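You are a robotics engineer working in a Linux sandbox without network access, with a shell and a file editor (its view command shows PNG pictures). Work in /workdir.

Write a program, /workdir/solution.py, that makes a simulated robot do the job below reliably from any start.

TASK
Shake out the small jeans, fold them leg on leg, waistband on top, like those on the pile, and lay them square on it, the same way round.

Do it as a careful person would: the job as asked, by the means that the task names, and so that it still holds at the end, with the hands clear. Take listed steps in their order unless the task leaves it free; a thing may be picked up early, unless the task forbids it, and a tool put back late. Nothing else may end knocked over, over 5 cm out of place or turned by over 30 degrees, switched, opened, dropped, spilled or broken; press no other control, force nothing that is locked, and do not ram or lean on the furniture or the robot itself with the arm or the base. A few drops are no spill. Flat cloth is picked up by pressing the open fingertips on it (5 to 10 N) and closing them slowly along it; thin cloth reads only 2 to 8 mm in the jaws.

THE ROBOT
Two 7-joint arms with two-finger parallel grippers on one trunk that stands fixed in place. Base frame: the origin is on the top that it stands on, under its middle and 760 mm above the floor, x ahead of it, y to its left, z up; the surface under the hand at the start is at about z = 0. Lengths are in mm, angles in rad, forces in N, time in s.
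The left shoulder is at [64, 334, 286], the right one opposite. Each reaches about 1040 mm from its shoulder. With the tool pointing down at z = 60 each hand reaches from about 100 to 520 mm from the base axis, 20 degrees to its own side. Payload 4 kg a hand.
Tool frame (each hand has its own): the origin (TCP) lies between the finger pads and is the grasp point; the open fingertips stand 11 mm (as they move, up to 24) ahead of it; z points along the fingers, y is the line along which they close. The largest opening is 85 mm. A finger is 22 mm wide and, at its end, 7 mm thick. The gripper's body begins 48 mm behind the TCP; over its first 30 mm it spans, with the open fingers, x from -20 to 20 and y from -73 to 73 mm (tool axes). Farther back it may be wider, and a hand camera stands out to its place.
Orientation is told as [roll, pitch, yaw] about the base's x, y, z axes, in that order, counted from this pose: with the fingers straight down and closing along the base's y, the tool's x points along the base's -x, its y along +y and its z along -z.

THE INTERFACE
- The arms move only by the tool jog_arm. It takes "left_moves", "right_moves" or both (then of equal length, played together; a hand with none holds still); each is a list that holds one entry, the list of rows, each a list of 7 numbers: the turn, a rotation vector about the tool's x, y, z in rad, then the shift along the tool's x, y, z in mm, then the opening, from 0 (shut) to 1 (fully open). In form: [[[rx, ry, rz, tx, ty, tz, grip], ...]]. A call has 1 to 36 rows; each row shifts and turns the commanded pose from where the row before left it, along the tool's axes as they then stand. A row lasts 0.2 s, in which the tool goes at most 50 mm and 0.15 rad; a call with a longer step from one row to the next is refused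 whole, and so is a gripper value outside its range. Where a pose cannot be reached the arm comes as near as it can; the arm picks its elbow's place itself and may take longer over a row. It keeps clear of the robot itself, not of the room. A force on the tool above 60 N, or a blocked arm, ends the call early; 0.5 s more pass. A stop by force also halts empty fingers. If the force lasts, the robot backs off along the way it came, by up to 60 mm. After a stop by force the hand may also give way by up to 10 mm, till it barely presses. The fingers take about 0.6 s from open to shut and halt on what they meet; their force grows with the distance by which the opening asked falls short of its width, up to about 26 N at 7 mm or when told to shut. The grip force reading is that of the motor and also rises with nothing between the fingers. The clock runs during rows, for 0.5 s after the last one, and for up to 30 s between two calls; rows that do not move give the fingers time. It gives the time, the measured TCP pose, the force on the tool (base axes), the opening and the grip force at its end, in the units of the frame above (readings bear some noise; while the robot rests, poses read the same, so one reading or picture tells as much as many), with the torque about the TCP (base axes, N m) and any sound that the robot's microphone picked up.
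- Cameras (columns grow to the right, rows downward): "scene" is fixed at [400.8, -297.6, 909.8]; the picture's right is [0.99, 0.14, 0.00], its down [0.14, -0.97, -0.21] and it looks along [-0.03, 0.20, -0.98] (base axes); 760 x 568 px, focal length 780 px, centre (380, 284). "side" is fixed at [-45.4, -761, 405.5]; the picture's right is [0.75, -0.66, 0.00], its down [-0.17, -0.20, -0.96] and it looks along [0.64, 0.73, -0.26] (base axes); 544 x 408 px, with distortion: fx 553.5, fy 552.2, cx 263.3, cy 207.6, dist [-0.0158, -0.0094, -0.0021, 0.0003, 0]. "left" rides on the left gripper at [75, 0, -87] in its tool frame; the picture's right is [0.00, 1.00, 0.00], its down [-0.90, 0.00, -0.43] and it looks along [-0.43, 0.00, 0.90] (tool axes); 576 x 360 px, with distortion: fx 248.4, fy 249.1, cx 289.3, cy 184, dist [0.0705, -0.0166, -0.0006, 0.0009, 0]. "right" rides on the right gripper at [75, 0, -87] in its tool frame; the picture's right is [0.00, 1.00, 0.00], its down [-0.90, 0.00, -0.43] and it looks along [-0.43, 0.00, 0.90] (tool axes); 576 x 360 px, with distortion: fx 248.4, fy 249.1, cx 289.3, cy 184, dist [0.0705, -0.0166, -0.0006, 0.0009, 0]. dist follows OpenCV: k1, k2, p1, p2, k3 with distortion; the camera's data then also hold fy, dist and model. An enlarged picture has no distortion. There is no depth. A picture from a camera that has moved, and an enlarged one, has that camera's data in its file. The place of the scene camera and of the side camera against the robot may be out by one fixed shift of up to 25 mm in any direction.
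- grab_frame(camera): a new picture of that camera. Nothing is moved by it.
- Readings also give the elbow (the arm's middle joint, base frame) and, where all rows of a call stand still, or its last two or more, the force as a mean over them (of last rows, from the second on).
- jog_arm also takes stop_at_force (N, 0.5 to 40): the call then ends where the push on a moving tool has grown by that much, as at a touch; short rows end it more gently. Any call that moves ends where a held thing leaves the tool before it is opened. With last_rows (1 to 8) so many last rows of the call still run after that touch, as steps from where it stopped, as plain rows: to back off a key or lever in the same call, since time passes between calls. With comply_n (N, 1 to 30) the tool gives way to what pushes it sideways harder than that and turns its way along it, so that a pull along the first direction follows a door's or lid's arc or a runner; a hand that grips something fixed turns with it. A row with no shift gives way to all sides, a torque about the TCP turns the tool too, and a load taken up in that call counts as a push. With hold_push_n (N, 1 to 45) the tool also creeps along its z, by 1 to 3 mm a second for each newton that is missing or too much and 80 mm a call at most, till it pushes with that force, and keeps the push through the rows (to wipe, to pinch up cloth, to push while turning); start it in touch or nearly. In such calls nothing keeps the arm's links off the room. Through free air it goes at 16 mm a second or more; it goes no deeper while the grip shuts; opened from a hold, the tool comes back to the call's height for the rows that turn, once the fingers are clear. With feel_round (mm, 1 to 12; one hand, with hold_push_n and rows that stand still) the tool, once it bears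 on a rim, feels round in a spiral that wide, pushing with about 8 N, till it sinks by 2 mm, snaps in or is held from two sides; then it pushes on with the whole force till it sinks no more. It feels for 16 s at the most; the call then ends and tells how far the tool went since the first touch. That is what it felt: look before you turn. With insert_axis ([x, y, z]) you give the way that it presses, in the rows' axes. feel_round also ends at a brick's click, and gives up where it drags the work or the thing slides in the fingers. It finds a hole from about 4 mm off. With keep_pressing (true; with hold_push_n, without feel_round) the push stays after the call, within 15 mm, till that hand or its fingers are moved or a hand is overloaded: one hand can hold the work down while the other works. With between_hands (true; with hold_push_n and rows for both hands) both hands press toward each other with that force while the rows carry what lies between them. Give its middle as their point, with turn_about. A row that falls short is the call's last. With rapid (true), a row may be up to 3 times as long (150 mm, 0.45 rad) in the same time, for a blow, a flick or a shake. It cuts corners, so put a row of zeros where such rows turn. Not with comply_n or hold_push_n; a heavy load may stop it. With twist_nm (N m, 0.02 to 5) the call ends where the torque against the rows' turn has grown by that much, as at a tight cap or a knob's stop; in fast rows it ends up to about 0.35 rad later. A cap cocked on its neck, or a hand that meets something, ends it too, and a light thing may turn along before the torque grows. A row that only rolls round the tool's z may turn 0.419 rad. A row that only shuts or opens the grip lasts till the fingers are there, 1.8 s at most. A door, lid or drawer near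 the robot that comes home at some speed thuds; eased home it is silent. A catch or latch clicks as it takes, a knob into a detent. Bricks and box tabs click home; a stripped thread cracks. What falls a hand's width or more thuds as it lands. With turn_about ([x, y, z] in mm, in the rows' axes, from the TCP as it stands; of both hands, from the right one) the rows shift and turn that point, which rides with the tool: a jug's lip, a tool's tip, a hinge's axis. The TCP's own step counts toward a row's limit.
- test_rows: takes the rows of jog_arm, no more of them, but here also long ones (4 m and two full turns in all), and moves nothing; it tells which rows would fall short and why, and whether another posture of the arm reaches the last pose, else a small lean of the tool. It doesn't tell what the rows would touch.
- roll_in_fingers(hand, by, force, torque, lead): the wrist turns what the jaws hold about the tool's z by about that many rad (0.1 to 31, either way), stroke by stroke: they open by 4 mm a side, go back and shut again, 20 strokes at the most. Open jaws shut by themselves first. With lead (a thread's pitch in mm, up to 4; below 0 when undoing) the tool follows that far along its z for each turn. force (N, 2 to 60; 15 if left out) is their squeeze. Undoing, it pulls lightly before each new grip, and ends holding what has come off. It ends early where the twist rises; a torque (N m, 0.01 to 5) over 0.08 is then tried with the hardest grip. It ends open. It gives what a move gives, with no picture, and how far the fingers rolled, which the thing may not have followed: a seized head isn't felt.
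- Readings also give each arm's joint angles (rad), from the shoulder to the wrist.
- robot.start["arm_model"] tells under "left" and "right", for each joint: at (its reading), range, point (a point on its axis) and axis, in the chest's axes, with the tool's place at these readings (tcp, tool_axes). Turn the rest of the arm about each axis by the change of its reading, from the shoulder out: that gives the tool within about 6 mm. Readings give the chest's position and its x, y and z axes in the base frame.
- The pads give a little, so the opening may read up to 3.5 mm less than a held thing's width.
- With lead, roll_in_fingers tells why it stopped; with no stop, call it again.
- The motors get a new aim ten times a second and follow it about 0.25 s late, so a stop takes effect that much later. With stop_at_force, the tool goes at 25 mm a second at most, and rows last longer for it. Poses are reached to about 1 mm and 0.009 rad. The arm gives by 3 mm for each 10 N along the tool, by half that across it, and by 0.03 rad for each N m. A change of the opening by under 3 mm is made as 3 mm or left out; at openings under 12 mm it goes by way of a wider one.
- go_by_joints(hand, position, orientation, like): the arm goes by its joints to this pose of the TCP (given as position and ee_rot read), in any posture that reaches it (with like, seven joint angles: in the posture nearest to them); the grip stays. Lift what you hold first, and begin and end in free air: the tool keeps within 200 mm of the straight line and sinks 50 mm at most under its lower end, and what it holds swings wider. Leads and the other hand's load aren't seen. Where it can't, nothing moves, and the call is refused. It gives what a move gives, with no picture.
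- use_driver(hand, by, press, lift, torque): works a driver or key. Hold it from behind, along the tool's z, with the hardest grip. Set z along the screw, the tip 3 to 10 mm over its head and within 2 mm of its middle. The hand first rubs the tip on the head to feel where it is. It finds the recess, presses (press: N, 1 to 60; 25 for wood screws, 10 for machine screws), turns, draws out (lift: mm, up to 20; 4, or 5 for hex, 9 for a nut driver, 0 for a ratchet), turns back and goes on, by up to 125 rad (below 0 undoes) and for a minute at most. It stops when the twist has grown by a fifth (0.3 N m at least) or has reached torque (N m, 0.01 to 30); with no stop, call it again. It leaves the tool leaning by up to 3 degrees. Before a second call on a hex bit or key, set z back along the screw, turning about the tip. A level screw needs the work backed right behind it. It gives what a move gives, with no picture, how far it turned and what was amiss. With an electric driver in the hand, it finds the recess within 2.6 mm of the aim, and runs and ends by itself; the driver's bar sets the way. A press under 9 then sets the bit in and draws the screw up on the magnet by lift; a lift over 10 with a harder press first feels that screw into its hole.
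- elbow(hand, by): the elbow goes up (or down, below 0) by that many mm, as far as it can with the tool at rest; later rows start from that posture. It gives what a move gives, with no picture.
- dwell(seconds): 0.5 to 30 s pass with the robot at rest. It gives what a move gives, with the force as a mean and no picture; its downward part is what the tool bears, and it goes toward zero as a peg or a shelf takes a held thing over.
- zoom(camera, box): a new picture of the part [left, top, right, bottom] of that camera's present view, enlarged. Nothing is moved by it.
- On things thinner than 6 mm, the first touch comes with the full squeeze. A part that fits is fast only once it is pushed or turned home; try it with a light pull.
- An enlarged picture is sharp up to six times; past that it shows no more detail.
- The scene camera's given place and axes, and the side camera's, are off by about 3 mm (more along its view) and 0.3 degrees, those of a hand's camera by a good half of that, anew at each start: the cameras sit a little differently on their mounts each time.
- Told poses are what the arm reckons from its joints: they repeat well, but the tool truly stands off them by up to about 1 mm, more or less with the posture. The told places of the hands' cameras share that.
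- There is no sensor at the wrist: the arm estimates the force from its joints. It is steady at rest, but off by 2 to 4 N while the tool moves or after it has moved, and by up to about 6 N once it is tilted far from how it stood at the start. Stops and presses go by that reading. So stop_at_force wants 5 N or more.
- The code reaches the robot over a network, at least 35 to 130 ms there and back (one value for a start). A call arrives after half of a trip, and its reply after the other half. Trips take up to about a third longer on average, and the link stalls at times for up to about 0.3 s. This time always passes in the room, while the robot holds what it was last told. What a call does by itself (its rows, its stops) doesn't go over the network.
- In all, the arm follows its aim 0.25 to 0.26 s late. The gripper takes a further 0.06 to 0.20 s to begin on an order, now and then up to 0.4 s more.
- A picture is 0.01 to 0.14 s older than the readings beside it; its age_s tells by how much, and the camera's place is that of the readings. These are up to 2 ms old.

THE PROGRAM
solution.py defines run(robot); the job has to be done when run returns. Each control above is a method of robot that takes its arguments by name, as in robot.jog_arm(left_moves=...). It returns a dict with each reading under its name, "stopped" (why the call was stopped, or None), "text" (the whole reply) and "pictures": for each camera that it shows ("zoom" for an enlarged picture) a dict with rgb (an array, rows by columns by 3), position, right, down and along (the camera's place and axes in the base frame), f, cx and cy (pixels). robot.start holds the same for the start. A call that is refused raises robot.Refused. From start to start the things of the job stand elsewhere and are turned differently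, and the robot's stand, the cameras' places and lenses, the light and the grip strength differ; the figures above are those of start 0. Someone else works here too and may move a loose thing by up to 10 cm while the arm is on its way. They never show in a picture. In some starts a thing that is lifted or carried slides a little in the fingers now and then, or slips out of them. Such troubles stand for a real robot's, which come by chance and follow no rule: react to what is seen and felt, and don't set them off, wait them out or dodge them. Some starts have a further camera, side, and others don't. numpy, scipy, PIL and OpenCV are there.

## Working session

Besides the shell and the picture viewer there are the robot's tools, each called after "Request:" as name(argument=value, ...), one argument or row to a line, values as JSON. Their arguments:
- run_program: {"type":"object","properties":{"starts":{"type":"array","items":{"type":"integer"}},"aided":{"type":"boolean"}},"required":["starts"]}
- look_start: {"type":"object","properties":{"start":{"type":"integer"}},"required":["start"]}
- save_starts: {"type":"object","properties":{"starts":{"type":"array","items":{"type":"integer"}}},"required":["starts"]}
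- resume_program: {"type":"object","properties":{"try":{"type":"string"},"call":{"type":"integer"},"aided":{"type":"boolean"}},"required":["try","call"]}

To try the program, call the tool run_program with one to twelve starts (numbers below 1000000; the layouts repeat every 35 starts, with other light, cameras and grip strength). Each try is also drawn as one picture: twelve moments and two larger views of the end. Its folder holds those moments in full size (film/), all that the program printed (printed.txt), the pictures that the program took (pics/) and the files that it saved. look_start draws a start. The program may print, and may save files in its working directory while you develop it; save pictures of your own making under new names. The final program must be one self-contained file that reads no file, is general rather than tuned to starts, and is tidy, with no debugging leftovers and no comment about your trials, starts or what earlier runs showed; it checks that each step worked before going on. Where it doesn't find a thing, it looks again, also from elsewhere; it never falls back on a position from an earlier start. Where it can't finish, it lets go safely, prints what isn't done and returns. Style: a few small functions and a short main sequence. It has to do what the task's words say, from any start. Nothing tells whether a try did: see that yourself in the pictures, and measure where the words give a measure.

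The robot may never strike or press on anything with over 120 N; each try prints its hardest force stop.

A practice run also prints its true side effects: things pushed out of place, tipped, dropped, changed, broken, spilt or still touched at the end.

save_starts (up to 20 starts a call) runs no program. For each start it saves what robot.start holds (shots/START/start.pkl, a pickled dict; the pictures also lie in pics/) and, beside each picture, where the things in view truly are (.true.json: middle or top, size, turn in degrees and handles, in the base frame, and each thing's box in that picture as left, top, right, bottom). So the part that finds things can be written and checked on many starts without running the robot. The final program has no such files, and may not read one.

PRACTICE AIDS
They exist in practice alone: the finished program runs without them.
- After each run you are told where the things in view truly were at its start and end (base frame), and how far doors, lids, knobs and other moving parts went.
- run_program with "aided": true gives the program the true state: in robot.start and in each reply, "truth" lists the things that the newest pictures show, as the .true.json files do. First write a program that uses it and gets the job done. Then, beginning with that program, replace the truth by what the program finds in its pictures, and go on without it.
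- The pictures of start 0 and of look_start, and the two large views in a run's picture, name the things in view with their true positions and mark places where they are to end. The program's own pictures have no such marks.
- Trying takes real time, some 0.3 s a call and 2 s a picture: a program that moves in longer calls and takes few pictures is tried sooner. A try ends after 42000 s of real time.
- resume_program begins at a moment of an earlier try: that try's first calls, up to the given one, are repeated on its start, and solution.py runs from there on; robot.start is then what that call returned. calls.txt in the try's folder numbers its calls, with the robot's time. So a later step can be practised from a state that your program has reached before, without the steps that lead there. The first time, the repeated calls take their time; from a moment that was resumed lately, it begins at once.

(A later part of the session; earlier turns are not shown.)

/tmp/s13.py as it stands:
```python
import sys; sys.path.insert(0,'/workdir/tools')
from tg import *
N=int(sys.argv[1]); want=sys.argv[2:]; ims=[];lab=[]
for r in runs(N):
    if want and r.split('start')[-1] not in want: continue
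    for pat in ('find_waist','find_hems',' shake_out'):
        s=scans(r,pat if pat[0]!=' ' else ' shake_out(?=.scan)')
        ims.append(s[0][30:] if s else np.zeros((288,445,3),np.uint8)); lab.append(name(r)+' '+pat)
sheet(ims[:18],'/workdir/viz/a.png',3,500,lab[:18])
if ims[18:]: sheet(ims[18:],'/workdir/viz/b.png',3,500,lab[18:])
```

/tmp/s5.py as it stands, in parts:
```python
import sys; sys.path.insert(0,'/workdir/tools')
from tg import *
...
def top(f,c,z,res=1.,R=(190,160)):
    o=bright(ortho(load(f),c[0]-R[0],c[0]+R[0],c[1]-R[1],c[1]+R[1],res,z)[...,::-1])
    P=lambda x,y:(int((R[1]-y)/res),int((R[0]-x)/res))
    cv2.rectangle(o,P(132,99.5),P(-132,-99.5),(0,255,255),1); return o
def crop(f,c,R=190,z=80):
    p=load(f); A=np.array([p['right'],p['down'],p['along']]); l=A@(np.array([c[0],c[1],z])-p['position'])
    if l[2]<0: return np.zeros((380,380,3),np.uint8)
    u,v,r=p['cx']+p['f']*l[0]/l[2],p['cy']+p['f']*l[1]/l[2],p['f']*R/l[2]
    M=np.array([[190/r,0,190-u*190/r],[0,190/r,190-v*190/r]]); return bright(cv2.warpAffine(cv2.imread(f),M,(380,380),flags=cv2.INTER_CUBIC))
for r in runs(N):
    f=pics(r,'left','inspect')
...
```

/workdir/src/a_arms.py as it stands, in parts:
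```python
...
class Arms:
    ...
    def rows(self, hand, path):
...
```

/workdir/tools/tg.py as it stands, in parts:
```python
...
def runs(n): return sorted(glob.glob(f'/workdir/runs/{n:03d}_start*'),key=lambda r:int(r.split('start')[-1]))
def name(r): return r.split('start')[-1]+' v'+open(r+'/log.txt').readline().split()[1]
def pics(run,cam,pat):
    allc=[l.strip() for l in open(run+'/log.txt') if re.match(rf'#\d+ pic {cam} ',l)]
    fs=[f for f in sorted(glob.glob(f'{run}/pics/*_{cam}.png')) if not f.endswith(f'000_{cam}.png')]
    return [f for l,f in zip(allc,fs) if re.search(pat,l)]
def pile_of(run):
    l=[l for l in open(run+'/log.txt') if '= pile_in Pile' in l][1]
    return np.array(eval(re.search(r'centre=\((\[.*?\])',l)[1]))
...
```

Request:
run_program(
  starts=[145,147,149,151,156,158,159,162,165,168,169,174],
  aided=true,
)

```text
start 145: the program ran to its end; ended at 462 s after 209 calls; force stops 0; side effects: none; picture: runs/015_start145/film.png
truly, at the start (base frame, mm): small blue jeans middle [558.0, -97.0, 27.0], its own corners (two of the hem, then the upper outer ends) [[548.0, -252.0, 19.0], [614.0, -160.0, 24.0], [640.0, -35.0, 10.0], [558.0, -119.0, 6.0]], the middle of its top edge [560.0, -55.0, 2.0], 26% lying open; folded small jeans middle [375.0, 364.0, 40.0], turned 91.0 degrees; folded small jeans middle [381.0, 368.0, 13.0], turned 89.0 degrees
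truly, at the end (base frame, mm): small blue jeans middle [373.0, 340.0, 69.0], its own corners (two of the hem, then the upper outer ends) [[403.0, 385.0, 73.0], [384.0, 380.0, 72.0], [272.0, 370.0, 88.0], [348.0, 438.0, 66.0]], the middle of its top edge [291.0, 340.0, 103.0], 24% lying open; folded small jeans middle [375.0, 364.0, 40.0], turned 91.0 degrees; folded small jeans middle [381.0, 368.0, 13.0], turned 89.0 degrees
Shaking again: the jeans do not lie flat
INSPECT the jeans stick out over the pile by 18 mm
Done: the jeans lie folded on the pile.

start 147: the program ran to its end; ended at 332 s after 148 calls; force stops 0; side effects: none; picture: runs/015_start147/film.png
truly, at the start (base frame, mm): small blue jeans middle [612.0, -302.0, 27.0], its own corners (two of the hem, then the upper outer ends) [[623.0, -457.0, 19.0], [676.0, -357.0, 24.0], [684.0, -229.0, 10.0], [614.0, -323.0, 6.0]], the middle of its top edge [607.0, -260.0, 2.0], 26% lying open; folded small jeans middle [425.0, 164.0, 40.0], turned 91.0 degrees; folded small jeans middle [432.0, 168.0, 13.0], turned 89.0 degrees
truly, at the end (base frame, mm): small blue jeans middle [445.0, -360.0, 24.0], its own corners (two of the hem, then the upper outer ends) [[410.0, -212.0, 2.0], [462.0, -302.0, 1.0], [394.0, -411.0, 14.0], [401.0, -334.0, 17.0]], the middle of its top edge [448.0, -401.0, 40.0], 24% lying open
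This attempt failed: the waistband does not lie open
This attempt failed: the jeans slipped from a hand
time up

start 149: the program ran to its end; ended at 343 s after 146 calls; force stops 0; side effects: none; picture: runs/015_start149/film.png
truly, at the start (base frame, mm): small blue jeans middle [507.0, 26.0, 27.0], its own corners (two of the hem, then the upper outer ends) [[492.0, -129.0, 19.0], [561.0, -40.0, 24.0], [591.0, 85.0, 10.0], [506.0, 4.0, 6.0]], the middle of its top edge [510.0, 67.0, 2.0], 26% lying open; folded small jeans middle [325.0, 464.0, 40.0], turned 91.0 degrees; folded small jeans middle [332.0, 468.0, 13.0], turned 89.0 degrees
truly, at the end (base frame, mm): small blue jeans middle [437.0, -92.0, 18.0], its own corners (two of the hem, then the upper outer ends) [[462.0, 139.0, 10.0], [385.0, 3.0, 1.0], [511.0, -184.0, 34.0], [369.0, -235.0, 57.0]], the middle of its top edge [453.0, -251.0, 13.0], 31% lying open; folded small jeans middle [325.0, 464.0, 40.0], turned 91.0 degrees
Shaking again: the jeans do not lie flat
This attempt failed: the jeans do not lie flat
time up

start 151: the program ran to its end; ended at 357 s after 169 calls; force stops 0; side effects: none; picture: runs/015_start151/film.png
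truly, at the start (base frame, mm): small blue jeans middle [653.0, -60.0, 27.0], its own corners (two of the hem, then the upper outer ends) [[692.0, -211.0, 19.0], [726.0, -102.0, 24.0], [711.0, 25.0, 10.0], [659.0, -81.0, 6.0]], the middle of its top edge [641.0, -20.0, 2.0], 26% lying open; folded small jeans middle [475.0, 414.0, 40.0], turned 91.0 degrees; folded small jeans middle [481.0, 418.0, 13.0], turned 89.0 degrees
truly, at the end (base frame, mm): small blue jeans middle [484.0, 398.0, 69.0], its own corners (two of the hem, then the upper outer ends) [[562.0, 433.0, 70.0], [535.0, 419.0, 76.0], [393.0, 402.0, 91.0], [445.0, 454.0, 100.0]], the middle of its top edge [426.0, 333.0, 111.0], 22% lying open; folded small jeans middle [475.0, 414.0, 40.0], turned 91.0 degrees; folded small jeans middle [481.0, 418.0, 13.0], turned 89.0 degrees
Done: the jeans lie folded on the pile.

start 156: the program ran to its end; ended at 339 s after 169 calls; force stops 0; side effects: none; picture: runs/015_start156/film.png
truly, at the start (base frame, mm): small blue jeans middle [479.0, -65.0, 27.0], its own corners (two of the hem, then the upper outer ends) [[483.0, -221.0, 19.0], [541.0, -123.0, 24.0], [555.0, 5.0, 10.0], [481.0, -87.0, 6.0]], the middle of its top edge [477.0, -23.0, 2.0], 26% lying open; folded small jeans middle [275.0, 414.0, 40.0], turned 91.0 degrees; folded small jeans middle [281.0, 418.0, 13.0], turned 89.0 degrees
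truly, at the end (base frame, mm): small blue jeans middle [262.0, 384.0, 68.0], its own corners (two of the hem, then the upper outer ends) [[288.0, 390.0, 77.0], [283.0, 416.0, 75.0], [156.0, 428.0, 91.0], [197.0, 455.0, 101.0]], the middle of its top edge [165.0, 337.0, 113.0], 22% lying open; folded small jeans middle [275.0, 414.0, 40.0], turned 91.0 degrees; folded small jeans middle [281.0, 418.0, 13.0], turned 89.0 degrees
INSPECT the jeans stick out over the pile by 30 mm
Done: the jeans lie folded on the pile.

start 158: the program ran to its end; ended at 368 s after 181 calls; force stops 0; side effects: none; picture: runs/015_start158/film.png
truly, at the start (base frame, mm): small blue jeans middle [625.0, -13.0, 27.0], its own corners (two of the hem, then the upper outer ends) [[638.0, -169.0, 19.0], [690.0, -67.0, 24.0], [696.0, 61.0, 10.0], [628.0, -35.0, 6.0]], the middle of its top edge [620.0, 28.0, 2.0], 26% lying open; folded small jeans middle [425.0, 464.0, 40.0], turned 91.0 degrees; folded small jeans middle [431.0, 468.0, 13.0], turned 89.0 degrees
truly, at the end (base frame, mm): small blue jeans middle [423.0, 447.0, 69.0], its own corners (two of the hem, then the upper outer ends) [[489.0, 473.0, 72.0], [487.0, 495.0, 68.0], [311.0, 473.0, 89.0], [360.0, 519.0, 97.0]], the middle of its top edge [331.0, 401.0, 106.0], 22% lying open; folded small jeans middle [425.0, 464.0, 40.0], turned 91.0 degrees; folded small jeans middle [431.0, 468.0, 13.0], turned 89.0 degrees
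Pinching again: the jeans slipped from a hand
INSPECT the jeans stick out over the pile by 28 mm
Done: the jeans lie folded on the pile.

start 159: the program ran to its end; ended at 283 s after 134 calls; force stops 0; side effects: none; picture: runs/015_start159/film.png
truly, at the start (base frame, mm): small blue jeans middle [454.0, -35.0, 27.0], its own corners (two of the hem, then the upper outer ends) [[437.0, -190.0, 19.0], [508.0, -101.0, 24.0], [539.0, 24.0, 10.0], [453.0, -57.0, 6.0]], the middle of its top edge [458.0, 6.0, 2.0], 26% lying open; folded small jeans middle [275.0, 414.0, 40.0], turned 91.0 degrees
truly, at the end (base frame, mm): small blue jeans middle [426.0, -109.0, 21.0], its own corners (two of the hem, then the upper outer ends) [[528.0, 35.0, 11.0], [452.0, 49.0, 4.0], [303.0, -253.0, 31.0], [400.0, -242.0, 60.0]], the middle of its top edge [434.0, -286.0, 13.0], 34% lying open; folded small jeans middle [275.0, 414.0, 40.0], turned 91.0 degrees
This attempt failed: the jeans slipped from a hand
This attempt failed: the waistband does not lie open
time up

start 162: the program ran to its end; ended at 348 s after 135 calls; force stops 0; side effects: none; picture: runs/015_start162/film.png
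truly, at the start (base frame, mm): small blue jeans middle [453.0, -44.0, 27.0], its own corners (two of the hem, then the upper outer ends) [[468.0, -199.0, 19.0], [519.0, -97.0, 24.0], [523.0, 31.0, 10.0], [456.0, -66.0, 6.0]], the middle of its top edge [447.0, -3.0, 2.0], 26% lying open; folded small jeans middle [275.0, 364.0, 40.0], turned 91.0 degrees; folded small jeans middle [281.0, 368.0, 13.0], turned 89.0 degrees
truly, at the end (base frame, mm): small blue jeans middle [423.0, -183.0, 23.0], its own corners (two of the hem, then the upper outer ends) [[455.0, 44.0, 4.0], [424.0, -44.0, 5.0], [505.0, -270.0, 39.0], [380.0, -269.0, 66.0]], the middle of its top edge [422.0, -188.0, 41.0], 30% lying open; folded small jeans middle [275.0, 364.0, 40.0], turned 91.0 degrees
Pinching again: the jeans slipped from a hand
Pinching again: the jeans slipped from a hand
Pinching again: the jeans slipped from a hand
This attempt failed: the fingers do not catch the cloth
time up

start 165: the program ran to its end; ended at 345 s after 176 calls; force stops 0; side effects: none; picture: runs/015_start165/film.png
truly, at the start (base frame, mm): small blue jeans middle [644.0, -233.0, 27.0], its own corners (two of the hem, then the upper outer ends) [[657.0, -388.0, 19.0], [709.0, -287.0, 24.0], [716.0, -159.0, 10.0], [647.0, -254.0, 6.0]], the middle of its top edge [639.0, -191.0, 2.0], 26% lying open; folded small jeans middle [475.0, 214.0, 40.0], turned 91.0 degrees; folded small jeans middle [482.0, 218.0, 13.0], turned 89.0 degrees
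truly, at the end (base frame, mm): small blue jeans middle [471.0, 204.0, 71.0], its own corners (two of the hem, then the upper outer ends) [[503.0, 230.0, 86.0], [527.0, 237.0, 80.0], [371.0, 250.0, 90.0], [403.0, 255.0, 114.0]], the middle of its top edge [373.0, 143.0, 104.0], 20% lying open; folded small jeans middle [475.0, 214.0, 40.0], turned 91.0 degrees; folded small jeans middle [482.0, 218.0, 13.0], turned 89.0 degrees
Done: the jeans lie folded on the pile.

start 168: the program ran to its end; ended at 202 s after 84 calls; force stops 0; side effects: none; picture: runs/015_start168/film.png
truly, at the start (base frame, mm): small blue jeans middle [463.0, -60.0, 27.0], its own corners (two of the hem, then the upper outer ends) [[474.0, -215.0, 19.0], [527.0, -115.0, 24.0], [536.0, 13.0, 10.0], [465.0, -81.0, 6.0]], the middle of its top edge [459.0, -18.0, 2.0], 26% lying open; folded small jeans middle [275.0, 414.0, 40.0], turned 91.0 degrees; folded small jeans middle [281.0, 418.0, 13.0], turned 89.0 degrees
truly, at the end (base frame, mm): small blue jeans middle [386.0, 24.0, 18.0], its own corners (two of the hem, then the upper outer ends) [[338.0, 190.0, 2.0], [438.0, -269.0, 31.0], [514.0, 37.0, 10.0], [424.0, 56.0, 6.0]], the middle of its top edge [471.0, 114.0, 2.0], 43% lying open; folded small jeans middle [275.0, 414.0, 40.0], turned 91.0 degrees
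This attempt failed: there is no clear way for the arms
time up

start 169: the program ran to its end; ended at 329 s after 168 calls; force stops 0; side effects: none; picture: runs/015_start169/film.png
truly, at the start (base frame, mm): small blue jeans middle [544.0, -65.0, 27.0], its own corners (two of the hem, then the upper outer ends) [[561.0, -220.0, 18.0], [610.0, -117.0, 24.0], [613.0, 11.0, 10.0], [547.0, -87.0, 6.0]], the middle of its top edge [538.0, -24.0, 2.0], 26% lying open; folded small jeans middle [325.0, 364.0, 40.0], turned 91.0 degrees; folded small jeans middle [331.0, 368.0, 13.0], turned 89.0 degrees
truly, at the end (base frame, mm): small blue jeans middle [354.0, 273.0, 50.0], its own corners (two of the hem, then the upper outer ends) [[265.0, 5.0, 32.0], [342.0, 351.0, 73.0], [257.0, 388.0, 74.0], [324.0, 397.0, 105.0]], the middle of its top edge [277.0, 323.0, 101.0], 42% lying open; folded small jeans middle [325.0, 364.0, 40.0], turned 91.0 degrees; folded small jeans middle [331.0, 368.0, 13.0], turned 89.0 degrees
INSPECT the waistband does not lie flat
Done: the jeans lie folded on the pile.

start 174: the program ran to its end; ended at 375 s after 179 calls; force stops 0; side effects: none; picture: runs/015_start174/film.png
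truly, at the start (base frame, mm): small blue jeans middle [575.0, -35.0, 27.0], its own corners (two of the hem, then the upper outer ends) [[572.0, -191.0, 19.0], [634.0, -96.0, 24.0], [654.0, 31.0, 10.0], [576.0, -57.0, 6.0]], the middle of its top edge [575.0, 6.0, 2.0], 26% lying open; folded small jeans middle [375.0, 414.0, 40.0], turned 91.0 degrees; folded small jeans middle [381.0, 418.0, 13.0], turned 89.0 degrees
truly, at the end (base frame, mm): small blue jeans middle [369.0, 359.0, 63.0], its own corners (two of the hem, then the upper outer ends) [[356.0, 403.0, 73.0], [403.0, 434.0, 66.0], [280.0, 435.0, 95.0], [356.0, 455.0, 94.0]], the middle of its top edge [307.0, 347.0, 122.0], 25% lying open; folded small jeans middle [375.0, 414.0, 40.0], turned 91.0 degrees; folded small jeans middle [381.0, 418.0, 13.0], turned 89.0 degrees
Pinching again: the jeans slipped from a hand
INSPECT the jeans stick out over the pile by 54 mm
Done: the jeans lie folded on the pile.
```

```bash
cd /workdir; ls runs | grep ^015; head -qn1 runs/015_*/log.txt; python3 /tmp/s13.py 15
```

```text
015_start145
015_start147
015_start149
015_start151
015_start156
015_start158
015_start159
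015_start162
015_start165
015_start168
015_start169
015_start174
variant 6 {'DROP': 0,'LEVEL': 1,'SLIDE_PUSH': 7}
variant 2 {'DROP': 0,'LEVEL': 1,'SLIDE_PUSH': 7}
variant 10 {'DROP': 0,'LEVEL': 1,'SLIDE_PUSH': 7}
variant 8 {'DROP': 0,'LEVEL': 1,'SLIDE_PUSH': 3}
variant 0 {'DROP': 0,'LEVEL': 1,'SLIDE_PUSH': 3}
variant 4 {'DROP': 0,'LEVEL': 1,'SLIDE_PUSH': 3}
variant 7 {'DROP': 28,'LEVEL': 0,'SLIDE_PUSH': 7}
variant 5 {'DROP': 28,'LEVEL': 0,'SLIDE_PUSH': 3}
variant 11 {'DROP': 28,'LEVEL': 0,'SLIDE_PUSH': 7}
variant 3 {'DROP': 28,'LEVEL': 0,'SLIDE_PUSH': 7}
variant 1 {'DROP': 28,'LEVEL': 0,'SLIDE_PUSH': 3}
variant 9 {'DROP': 28,'LEVEL': 0,'SLIDE_PUSH': 3}
```

View /workdir/viz/a.png

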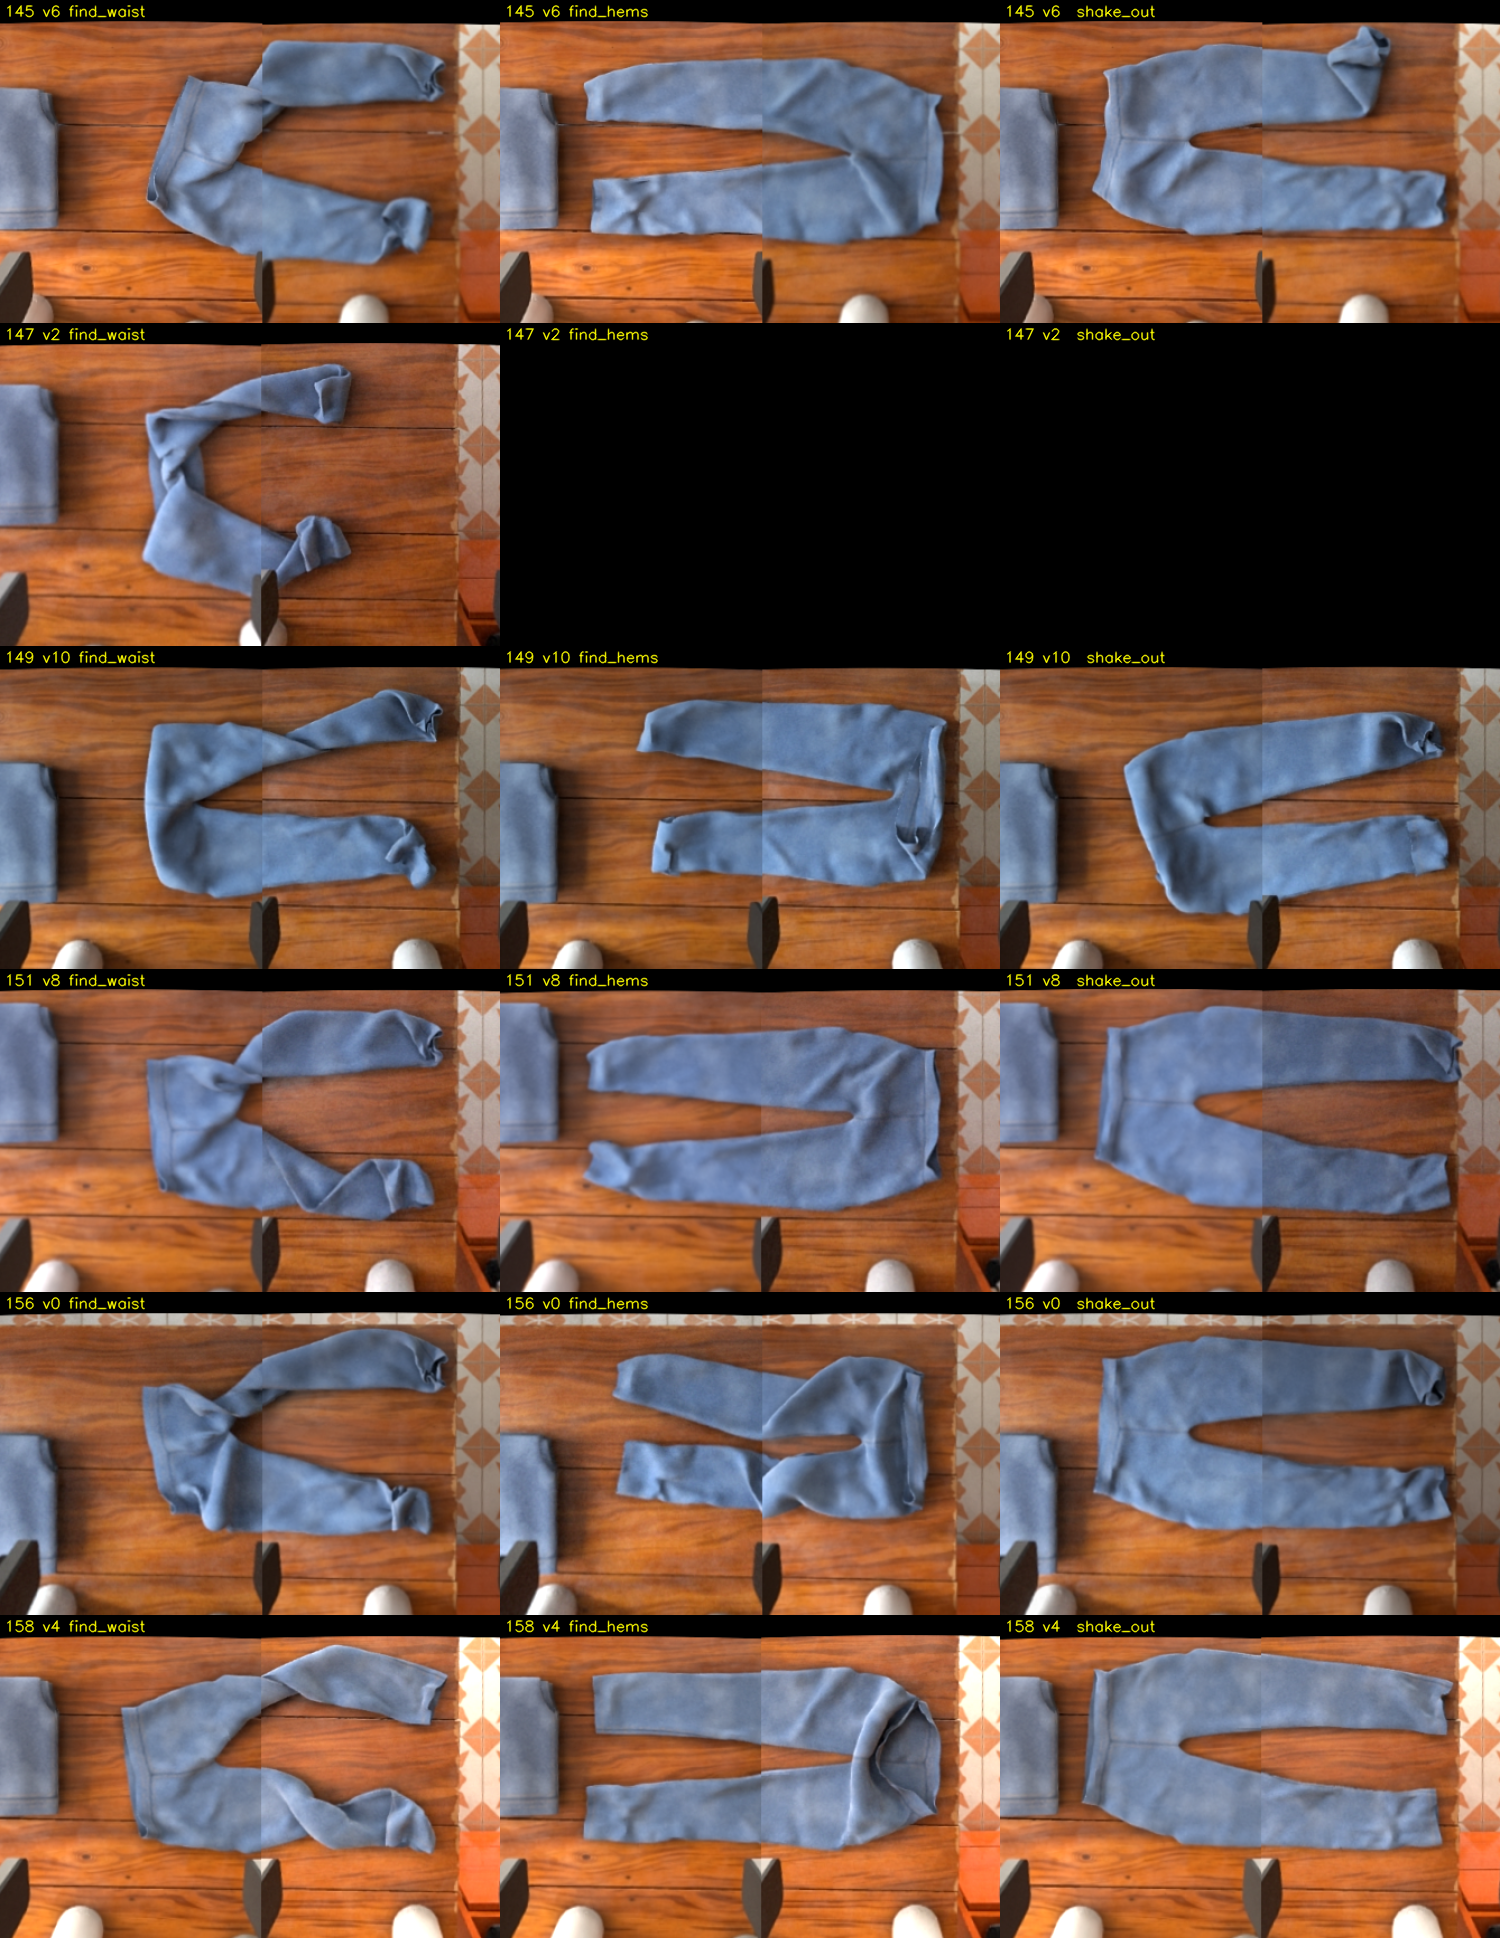

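View /workdir/viz/b.png

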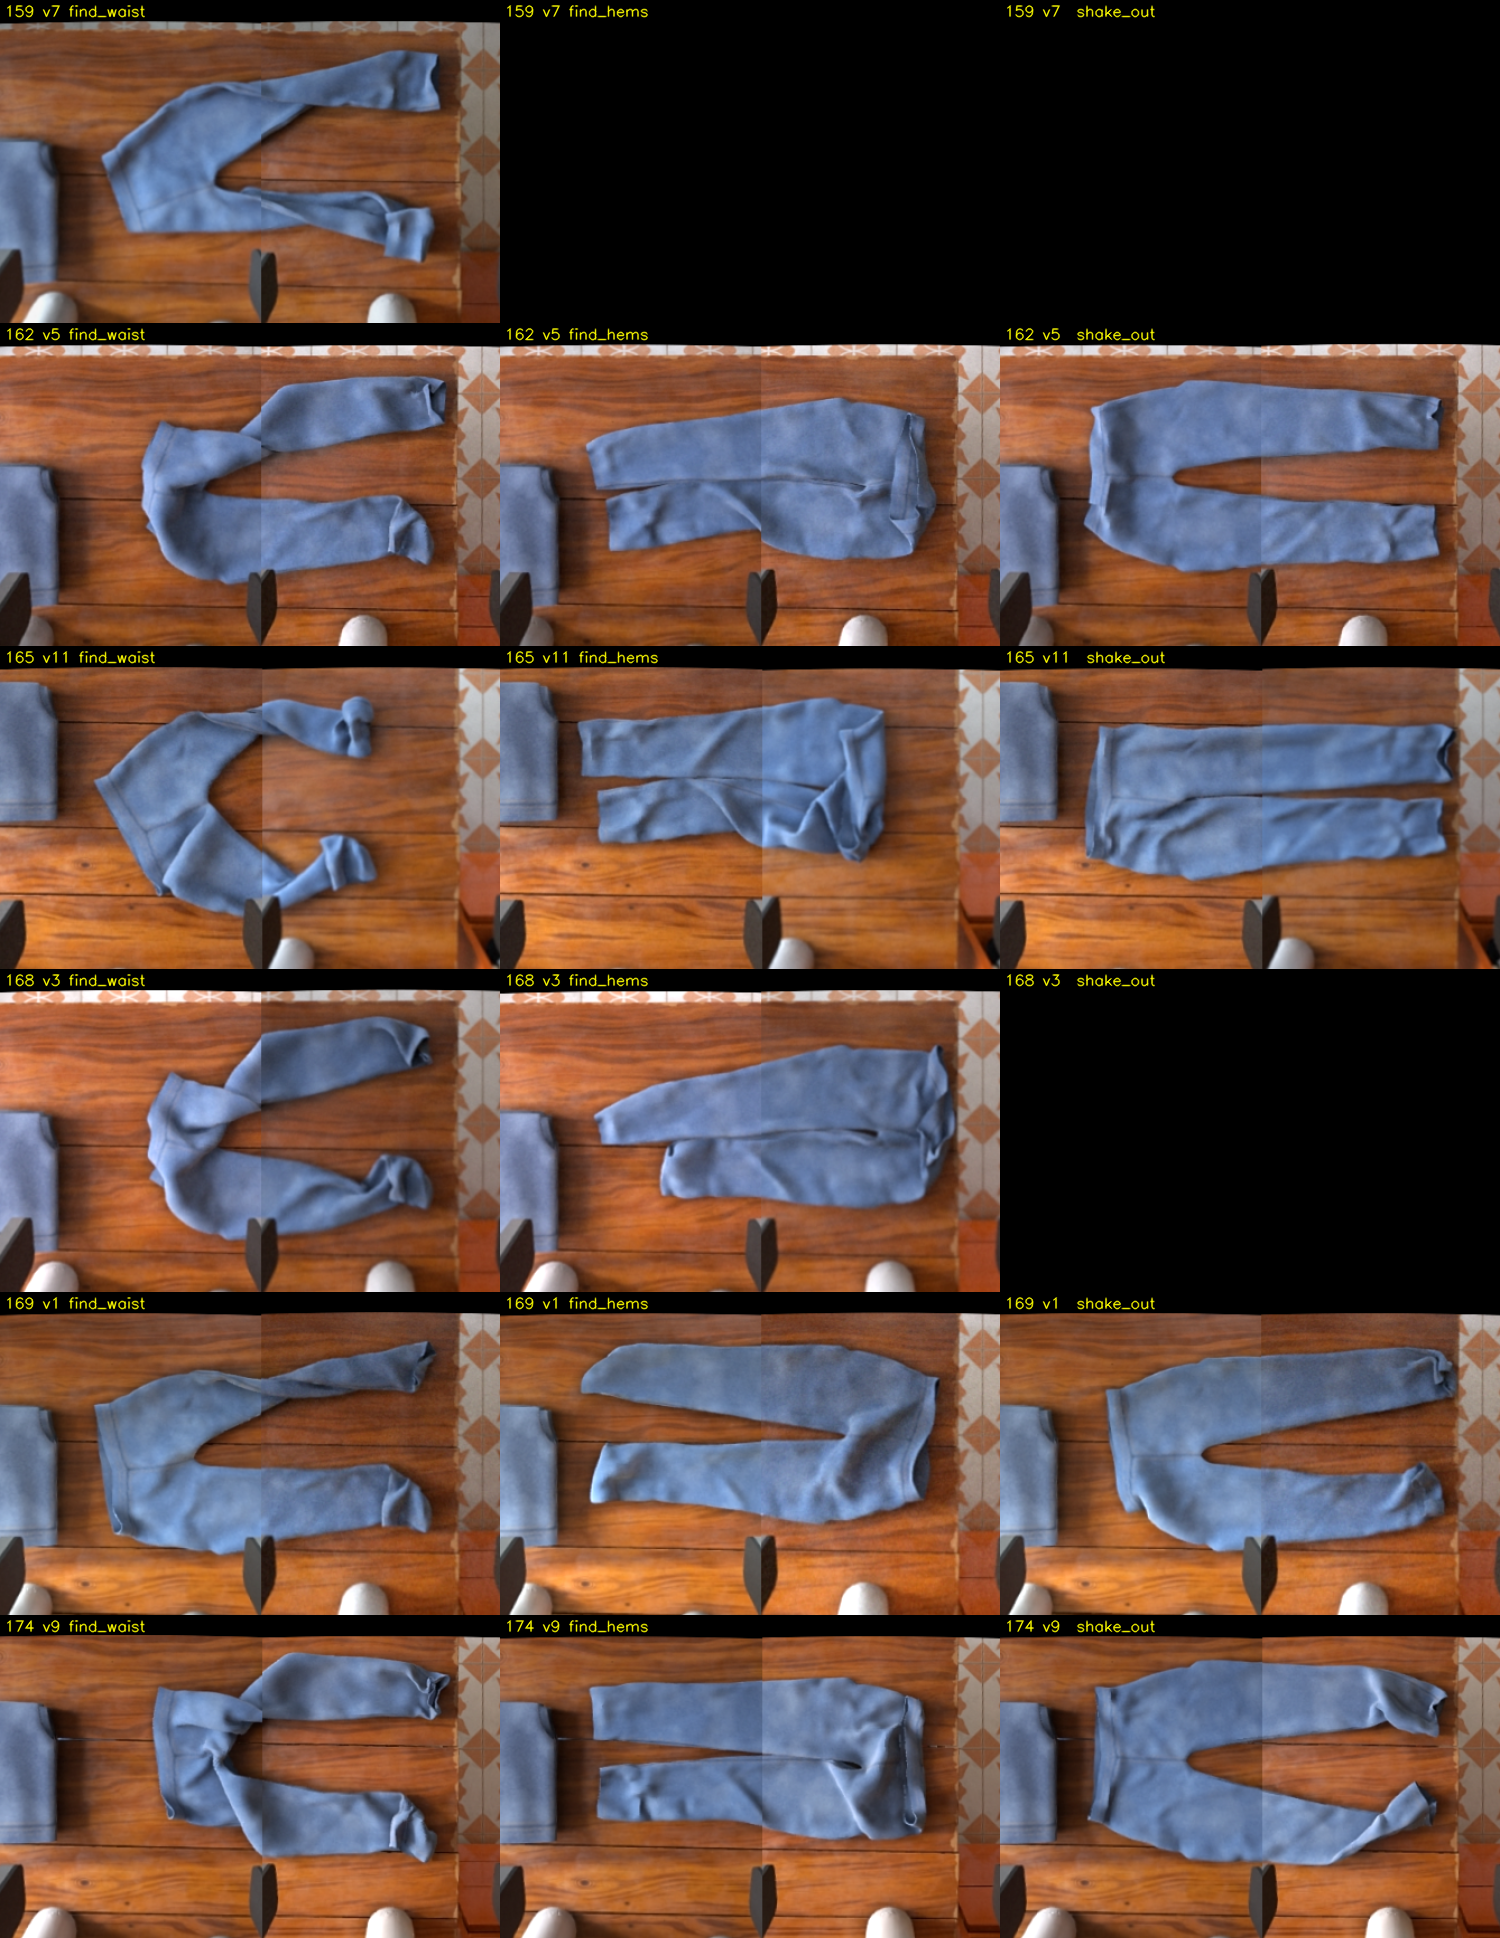

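```bash
cd /workdir; cat > /tmp/s17.py <<'E'
import sys; sys.path.insert(0,'/workdir/tools')
from tg import *
exec(open('/tmp/s5.py').read().split('for r in runs')[0].split('rows=[]')[1])
N=int(sys.argv[1]); rows=[]
for r in runs(N):
    f=pics(r,'left','smooth.corner')
    if not f: continue
    c=pile_of(r); ims=[]
    for cam,pat,k in (('right','hems$',0),('right','held$',0)):
        g=pics(r,cam,pat); ims.append(crop(g[k],c,210) if g else np.zeros((380,380,3),np.uint8))
    g=pics(r,'left','inspect.*corner')
    ims+=[top(x,c,85) for x in f[:3]+[g[1],g[3]]]
    row=np.hstack(ims); cv2.putText(row,name(r),(4,16),0,.7,(0,255,255),2); rows.append(cv2.resize(row,None,fx=.8,fy=.8,interpolation=cv2.INTER_AREA))
cv2.imwrite('/workdir/viz/a.png',np.vstack(rows[:4])); cv2.imwrite('/workdir/viz/b.png',np.vstack(rows[4:]))
E
python3 /tmp/s17.py 15; for s in 145 151 156 158 165 169 174; do echo $s $(grep -hE "= rumpled|overhang|left_behind|sway" runs/015_start$s/log.txt | sed -E "s/np.float(32|64)//g; s/\{'left': array.*//; s/(\.[0-9]{2})[0-9]+/\1/g"); done; grep -B1 -E "stopped in row" runs/015_*/log.txt | grep -v " pic \|    T\|^--" | sed -E 's/ q\[[^]]*\]//g; s/ E\[[^]]*\]//g; s/ F\[[^]]*\]//g; s/runs.015_start//; s/.log.txt//; s/the held thing.*//' | cut -c1-220
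```

```text
145 = left_behind np.False_ sway {'left': (-1.52),'right': (-2.10)} = rumpled (0.51) = rumpled (0.35) = rumpled (0.17) overhang (-1,1) [16.0,2.0] overhang (1,-1) [10.0,18.0] = rumpled (0.16) overhang (-1,1) [14.0,4.0] overhang (1,-1) [16.0,18.0]
151 = left_behind np.False_ sway {'left': (-1.48),'right': (-0.26)} = rumpled (0.51) = rumpled (0.50) = rumpled (0.42) overhang (-1,1) [2.0,2.0] overhang (1,-1) [12.0,8.0] = rumpled (0.43) overhang (-1,1) [2.0,2.0] overhang (1,-1) [22.0,8.0]
156 = left_behind np.False_ sway {'left': (-1.57),'right': (3.44)} = rumpled (0.30) = rumpled (0.30) = rumpled (0.24) overhang (-1,1) [22.0,0.0] overhang (1,-1) [10.0,30.0] = rumpled (0.25) overhang (-1,1) [22.0,0.0] overhang (1,-1) [18.0,30.0]
158 = left_behind np.False_ sway {'left': (-1.28),'right': (1.50)} = rumpled (0.29) = rumpled (0.27) = rumpled (0.23) overhang (-1,1) [6.0,2.0] overhang (1,-1) [16.0,28.0] = rumpled (0.24) overhang (-1,1) [4.0,2.0] overhang (1,-1) [20.0,28.0]
165 = left_behind np.False_ sway {'left': (0.27),'right': (-3.23)} = rumpled (0.36) = rumpled (0.21) = rumpled (0.17) overhang (-1,1) [6.0,2.0] overhang (1,-1) [2.0,0.0] = rumpled (0.16) overhang (-1,1) [4.0,2.0] overhang (1,-1) [6.0,0.0]
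169 = left_behind np.False_ sway {'left': (-1.68),'right': (2.04)} = rumpled (0.75) = rumpled (0.61) = rumpled (0.61) overhang (-1,1) [2.0,2.0] overhang (1,-1) [44.0,282.0] = rumpled (0.64) overhang (-1,1) [2.0,2.0] overhang (1,-1) [46.0,284.0]
174 = left_behind np.False_ sway {'left': (-1.59),'right': (-4.11)} = rumpled (1.55) = rumpled (0.38) = rumpled (0.34) overhang (-1,1) [14.0,0.0] overhang (1,-1) [4.0,54.0] = rumpled (0.34) overhang (-1,1) [14.0,0.0] overhang (1,-1) [12.0,52.0]
147-#106 [237.8/5084] open_waist.move s0 l:[420,-82,210] w6.4 L[0,0] Y-8 r:[541,-232,770] w6.4 L[67,-24] Y-0 
147:#107 [240.7/5188] open_waist.shake_and_lay.move s0 l:[527,89,722] w6.4 L[30,-62] Y24 r:[280,82,746] w0.0 L[22,46] Y-0 stopped in row 10 (right hand): 
147-#124 [285.4/6144] loosen.loosen.pinch s0 l:[397,-9,13] w8.1 L[1,0] Y-17 r:[394,-458,450] w83.6 L[10,0] Y0 
147:#125 [287.1/6224] loosen.loosen.move s1 l:[400,-8,211] w0.0 L[3,-2] Y-15 r:[394,-574,450] w83.6 L[10,0] Y0 stopped in row 4 (left hand): 
158-#88 [228.6/5446] fold_legs.pinch s0 l:[582,210,5] w5.7 L[0,0] Y-100 r:[531,-371,7] w4.3 L[0,0] Y80 
158:#89 [229.6/5488] fold_legs.move s0 l:[580,212,38] w0.0 L[0,0] Y-100 r:[530,-370,41] w2.7 L[0,0] Y80 stopped in row 1 (left hand): 
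159-#30 [64.6/1386] open_waist.move s0 l:[423,-119,209] w6.8 L[0,0] Y8 r:[540,-232,771] w6.1 L[67,-24] Y-0 
159:#31 [68.3/1530] open_waist.shake_and_lay.move s1 l:[532,350,716] w0.0 L[46,-9] Y-0 r:[269,349,747] w6.1 L[19,67] Y-0 stopped in row 11 (left hand): 
159-#48 [103.2/2201] loosen.loosen.pinch s0 l:[597,407,5] w7.6 L[1,0] Y97 r:[394,-330,450] w85.0 L[10,0] Y0 
159:#49 [104.5/2247] loosen.loosen.move s2 l:[585,396,196] w0.0 L[1,0] Y90 r:[394,-322,450] w85.0 L[10,0] Y-0 stopped in row 4 (left hand): 
162-#86 [239.5/5842] fold_legs.pinch s0 l:[529,112,5] w8.3 L[0,0] Y-100 r:[512,-451,6] w8.1 L[0,0] Y-101 
162:#87 [240.4/5870] fold_legs.move s0 l:[528,113,41] w0.0 L[0,0] Y-100 r:[510,-451,41] w7.3 L[0,0] Y-101 stopped in row 1 (left hand): 
162-#97 [267.3/6256] fold_legs.pinch s0 l:[522,124,5] w7.5 L[0,0] Y-96 r:[513,-454,5] w7.3 L[0,0] Y-96 
162:#98 [268.4/6306] fold_legs.move s0 l:[519,124,40] w0.0 L[0,0] Y-97 r:[511,-454,39] w7.3 L[0,0] Y-96 stopped in row 1 (left hand): 
162-#108 [295.7/6650] fold_legs.pinch s0 l:[521,121,5] w8.1 L[0,0] Y-96 r:[519,-457,5] w3.9 L[0,0] Y-96 
162:#109 [296.7/6688] fold_legs.move s0 l:[520,122,39] w0.0 L[0,0] Y-96 r:[517,-457,39] w3.9 L[0,0] Y-96 stopped in row 1 (left hand): 
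165-#82 [214.2/5542] shake_out.lay_by_hems s0 l:[379,68,449] w84.7 L[10,0] Y0 r:[401,-593,0] w87.8 L[0,3] Y-90 
165:#83 [215.2/5574] shake_out.lay_by_hems.lift_clear.move s0 l:[379,68,449] w84.7 L[10,0] Y0 r:[400,-594,105] w85.0 L[0,3] Y-90 stopped in row 2 (right hand): 
174-#86 [225.9/5319] fold_legs.pinch s0 l:[543,160,5] w7.2 L[0,0] Y-98 r:[514,-412,7] w7.5 L[0,0] Y-100 
174:#87 [227.0/5352] fold_legs.move s0 l:[541,161,38] w0.0 L[0,0] Y-98 r:[511,-411,41] w4.1 L[0,0] Y-100 stopped in row 1 (left hand): 
```

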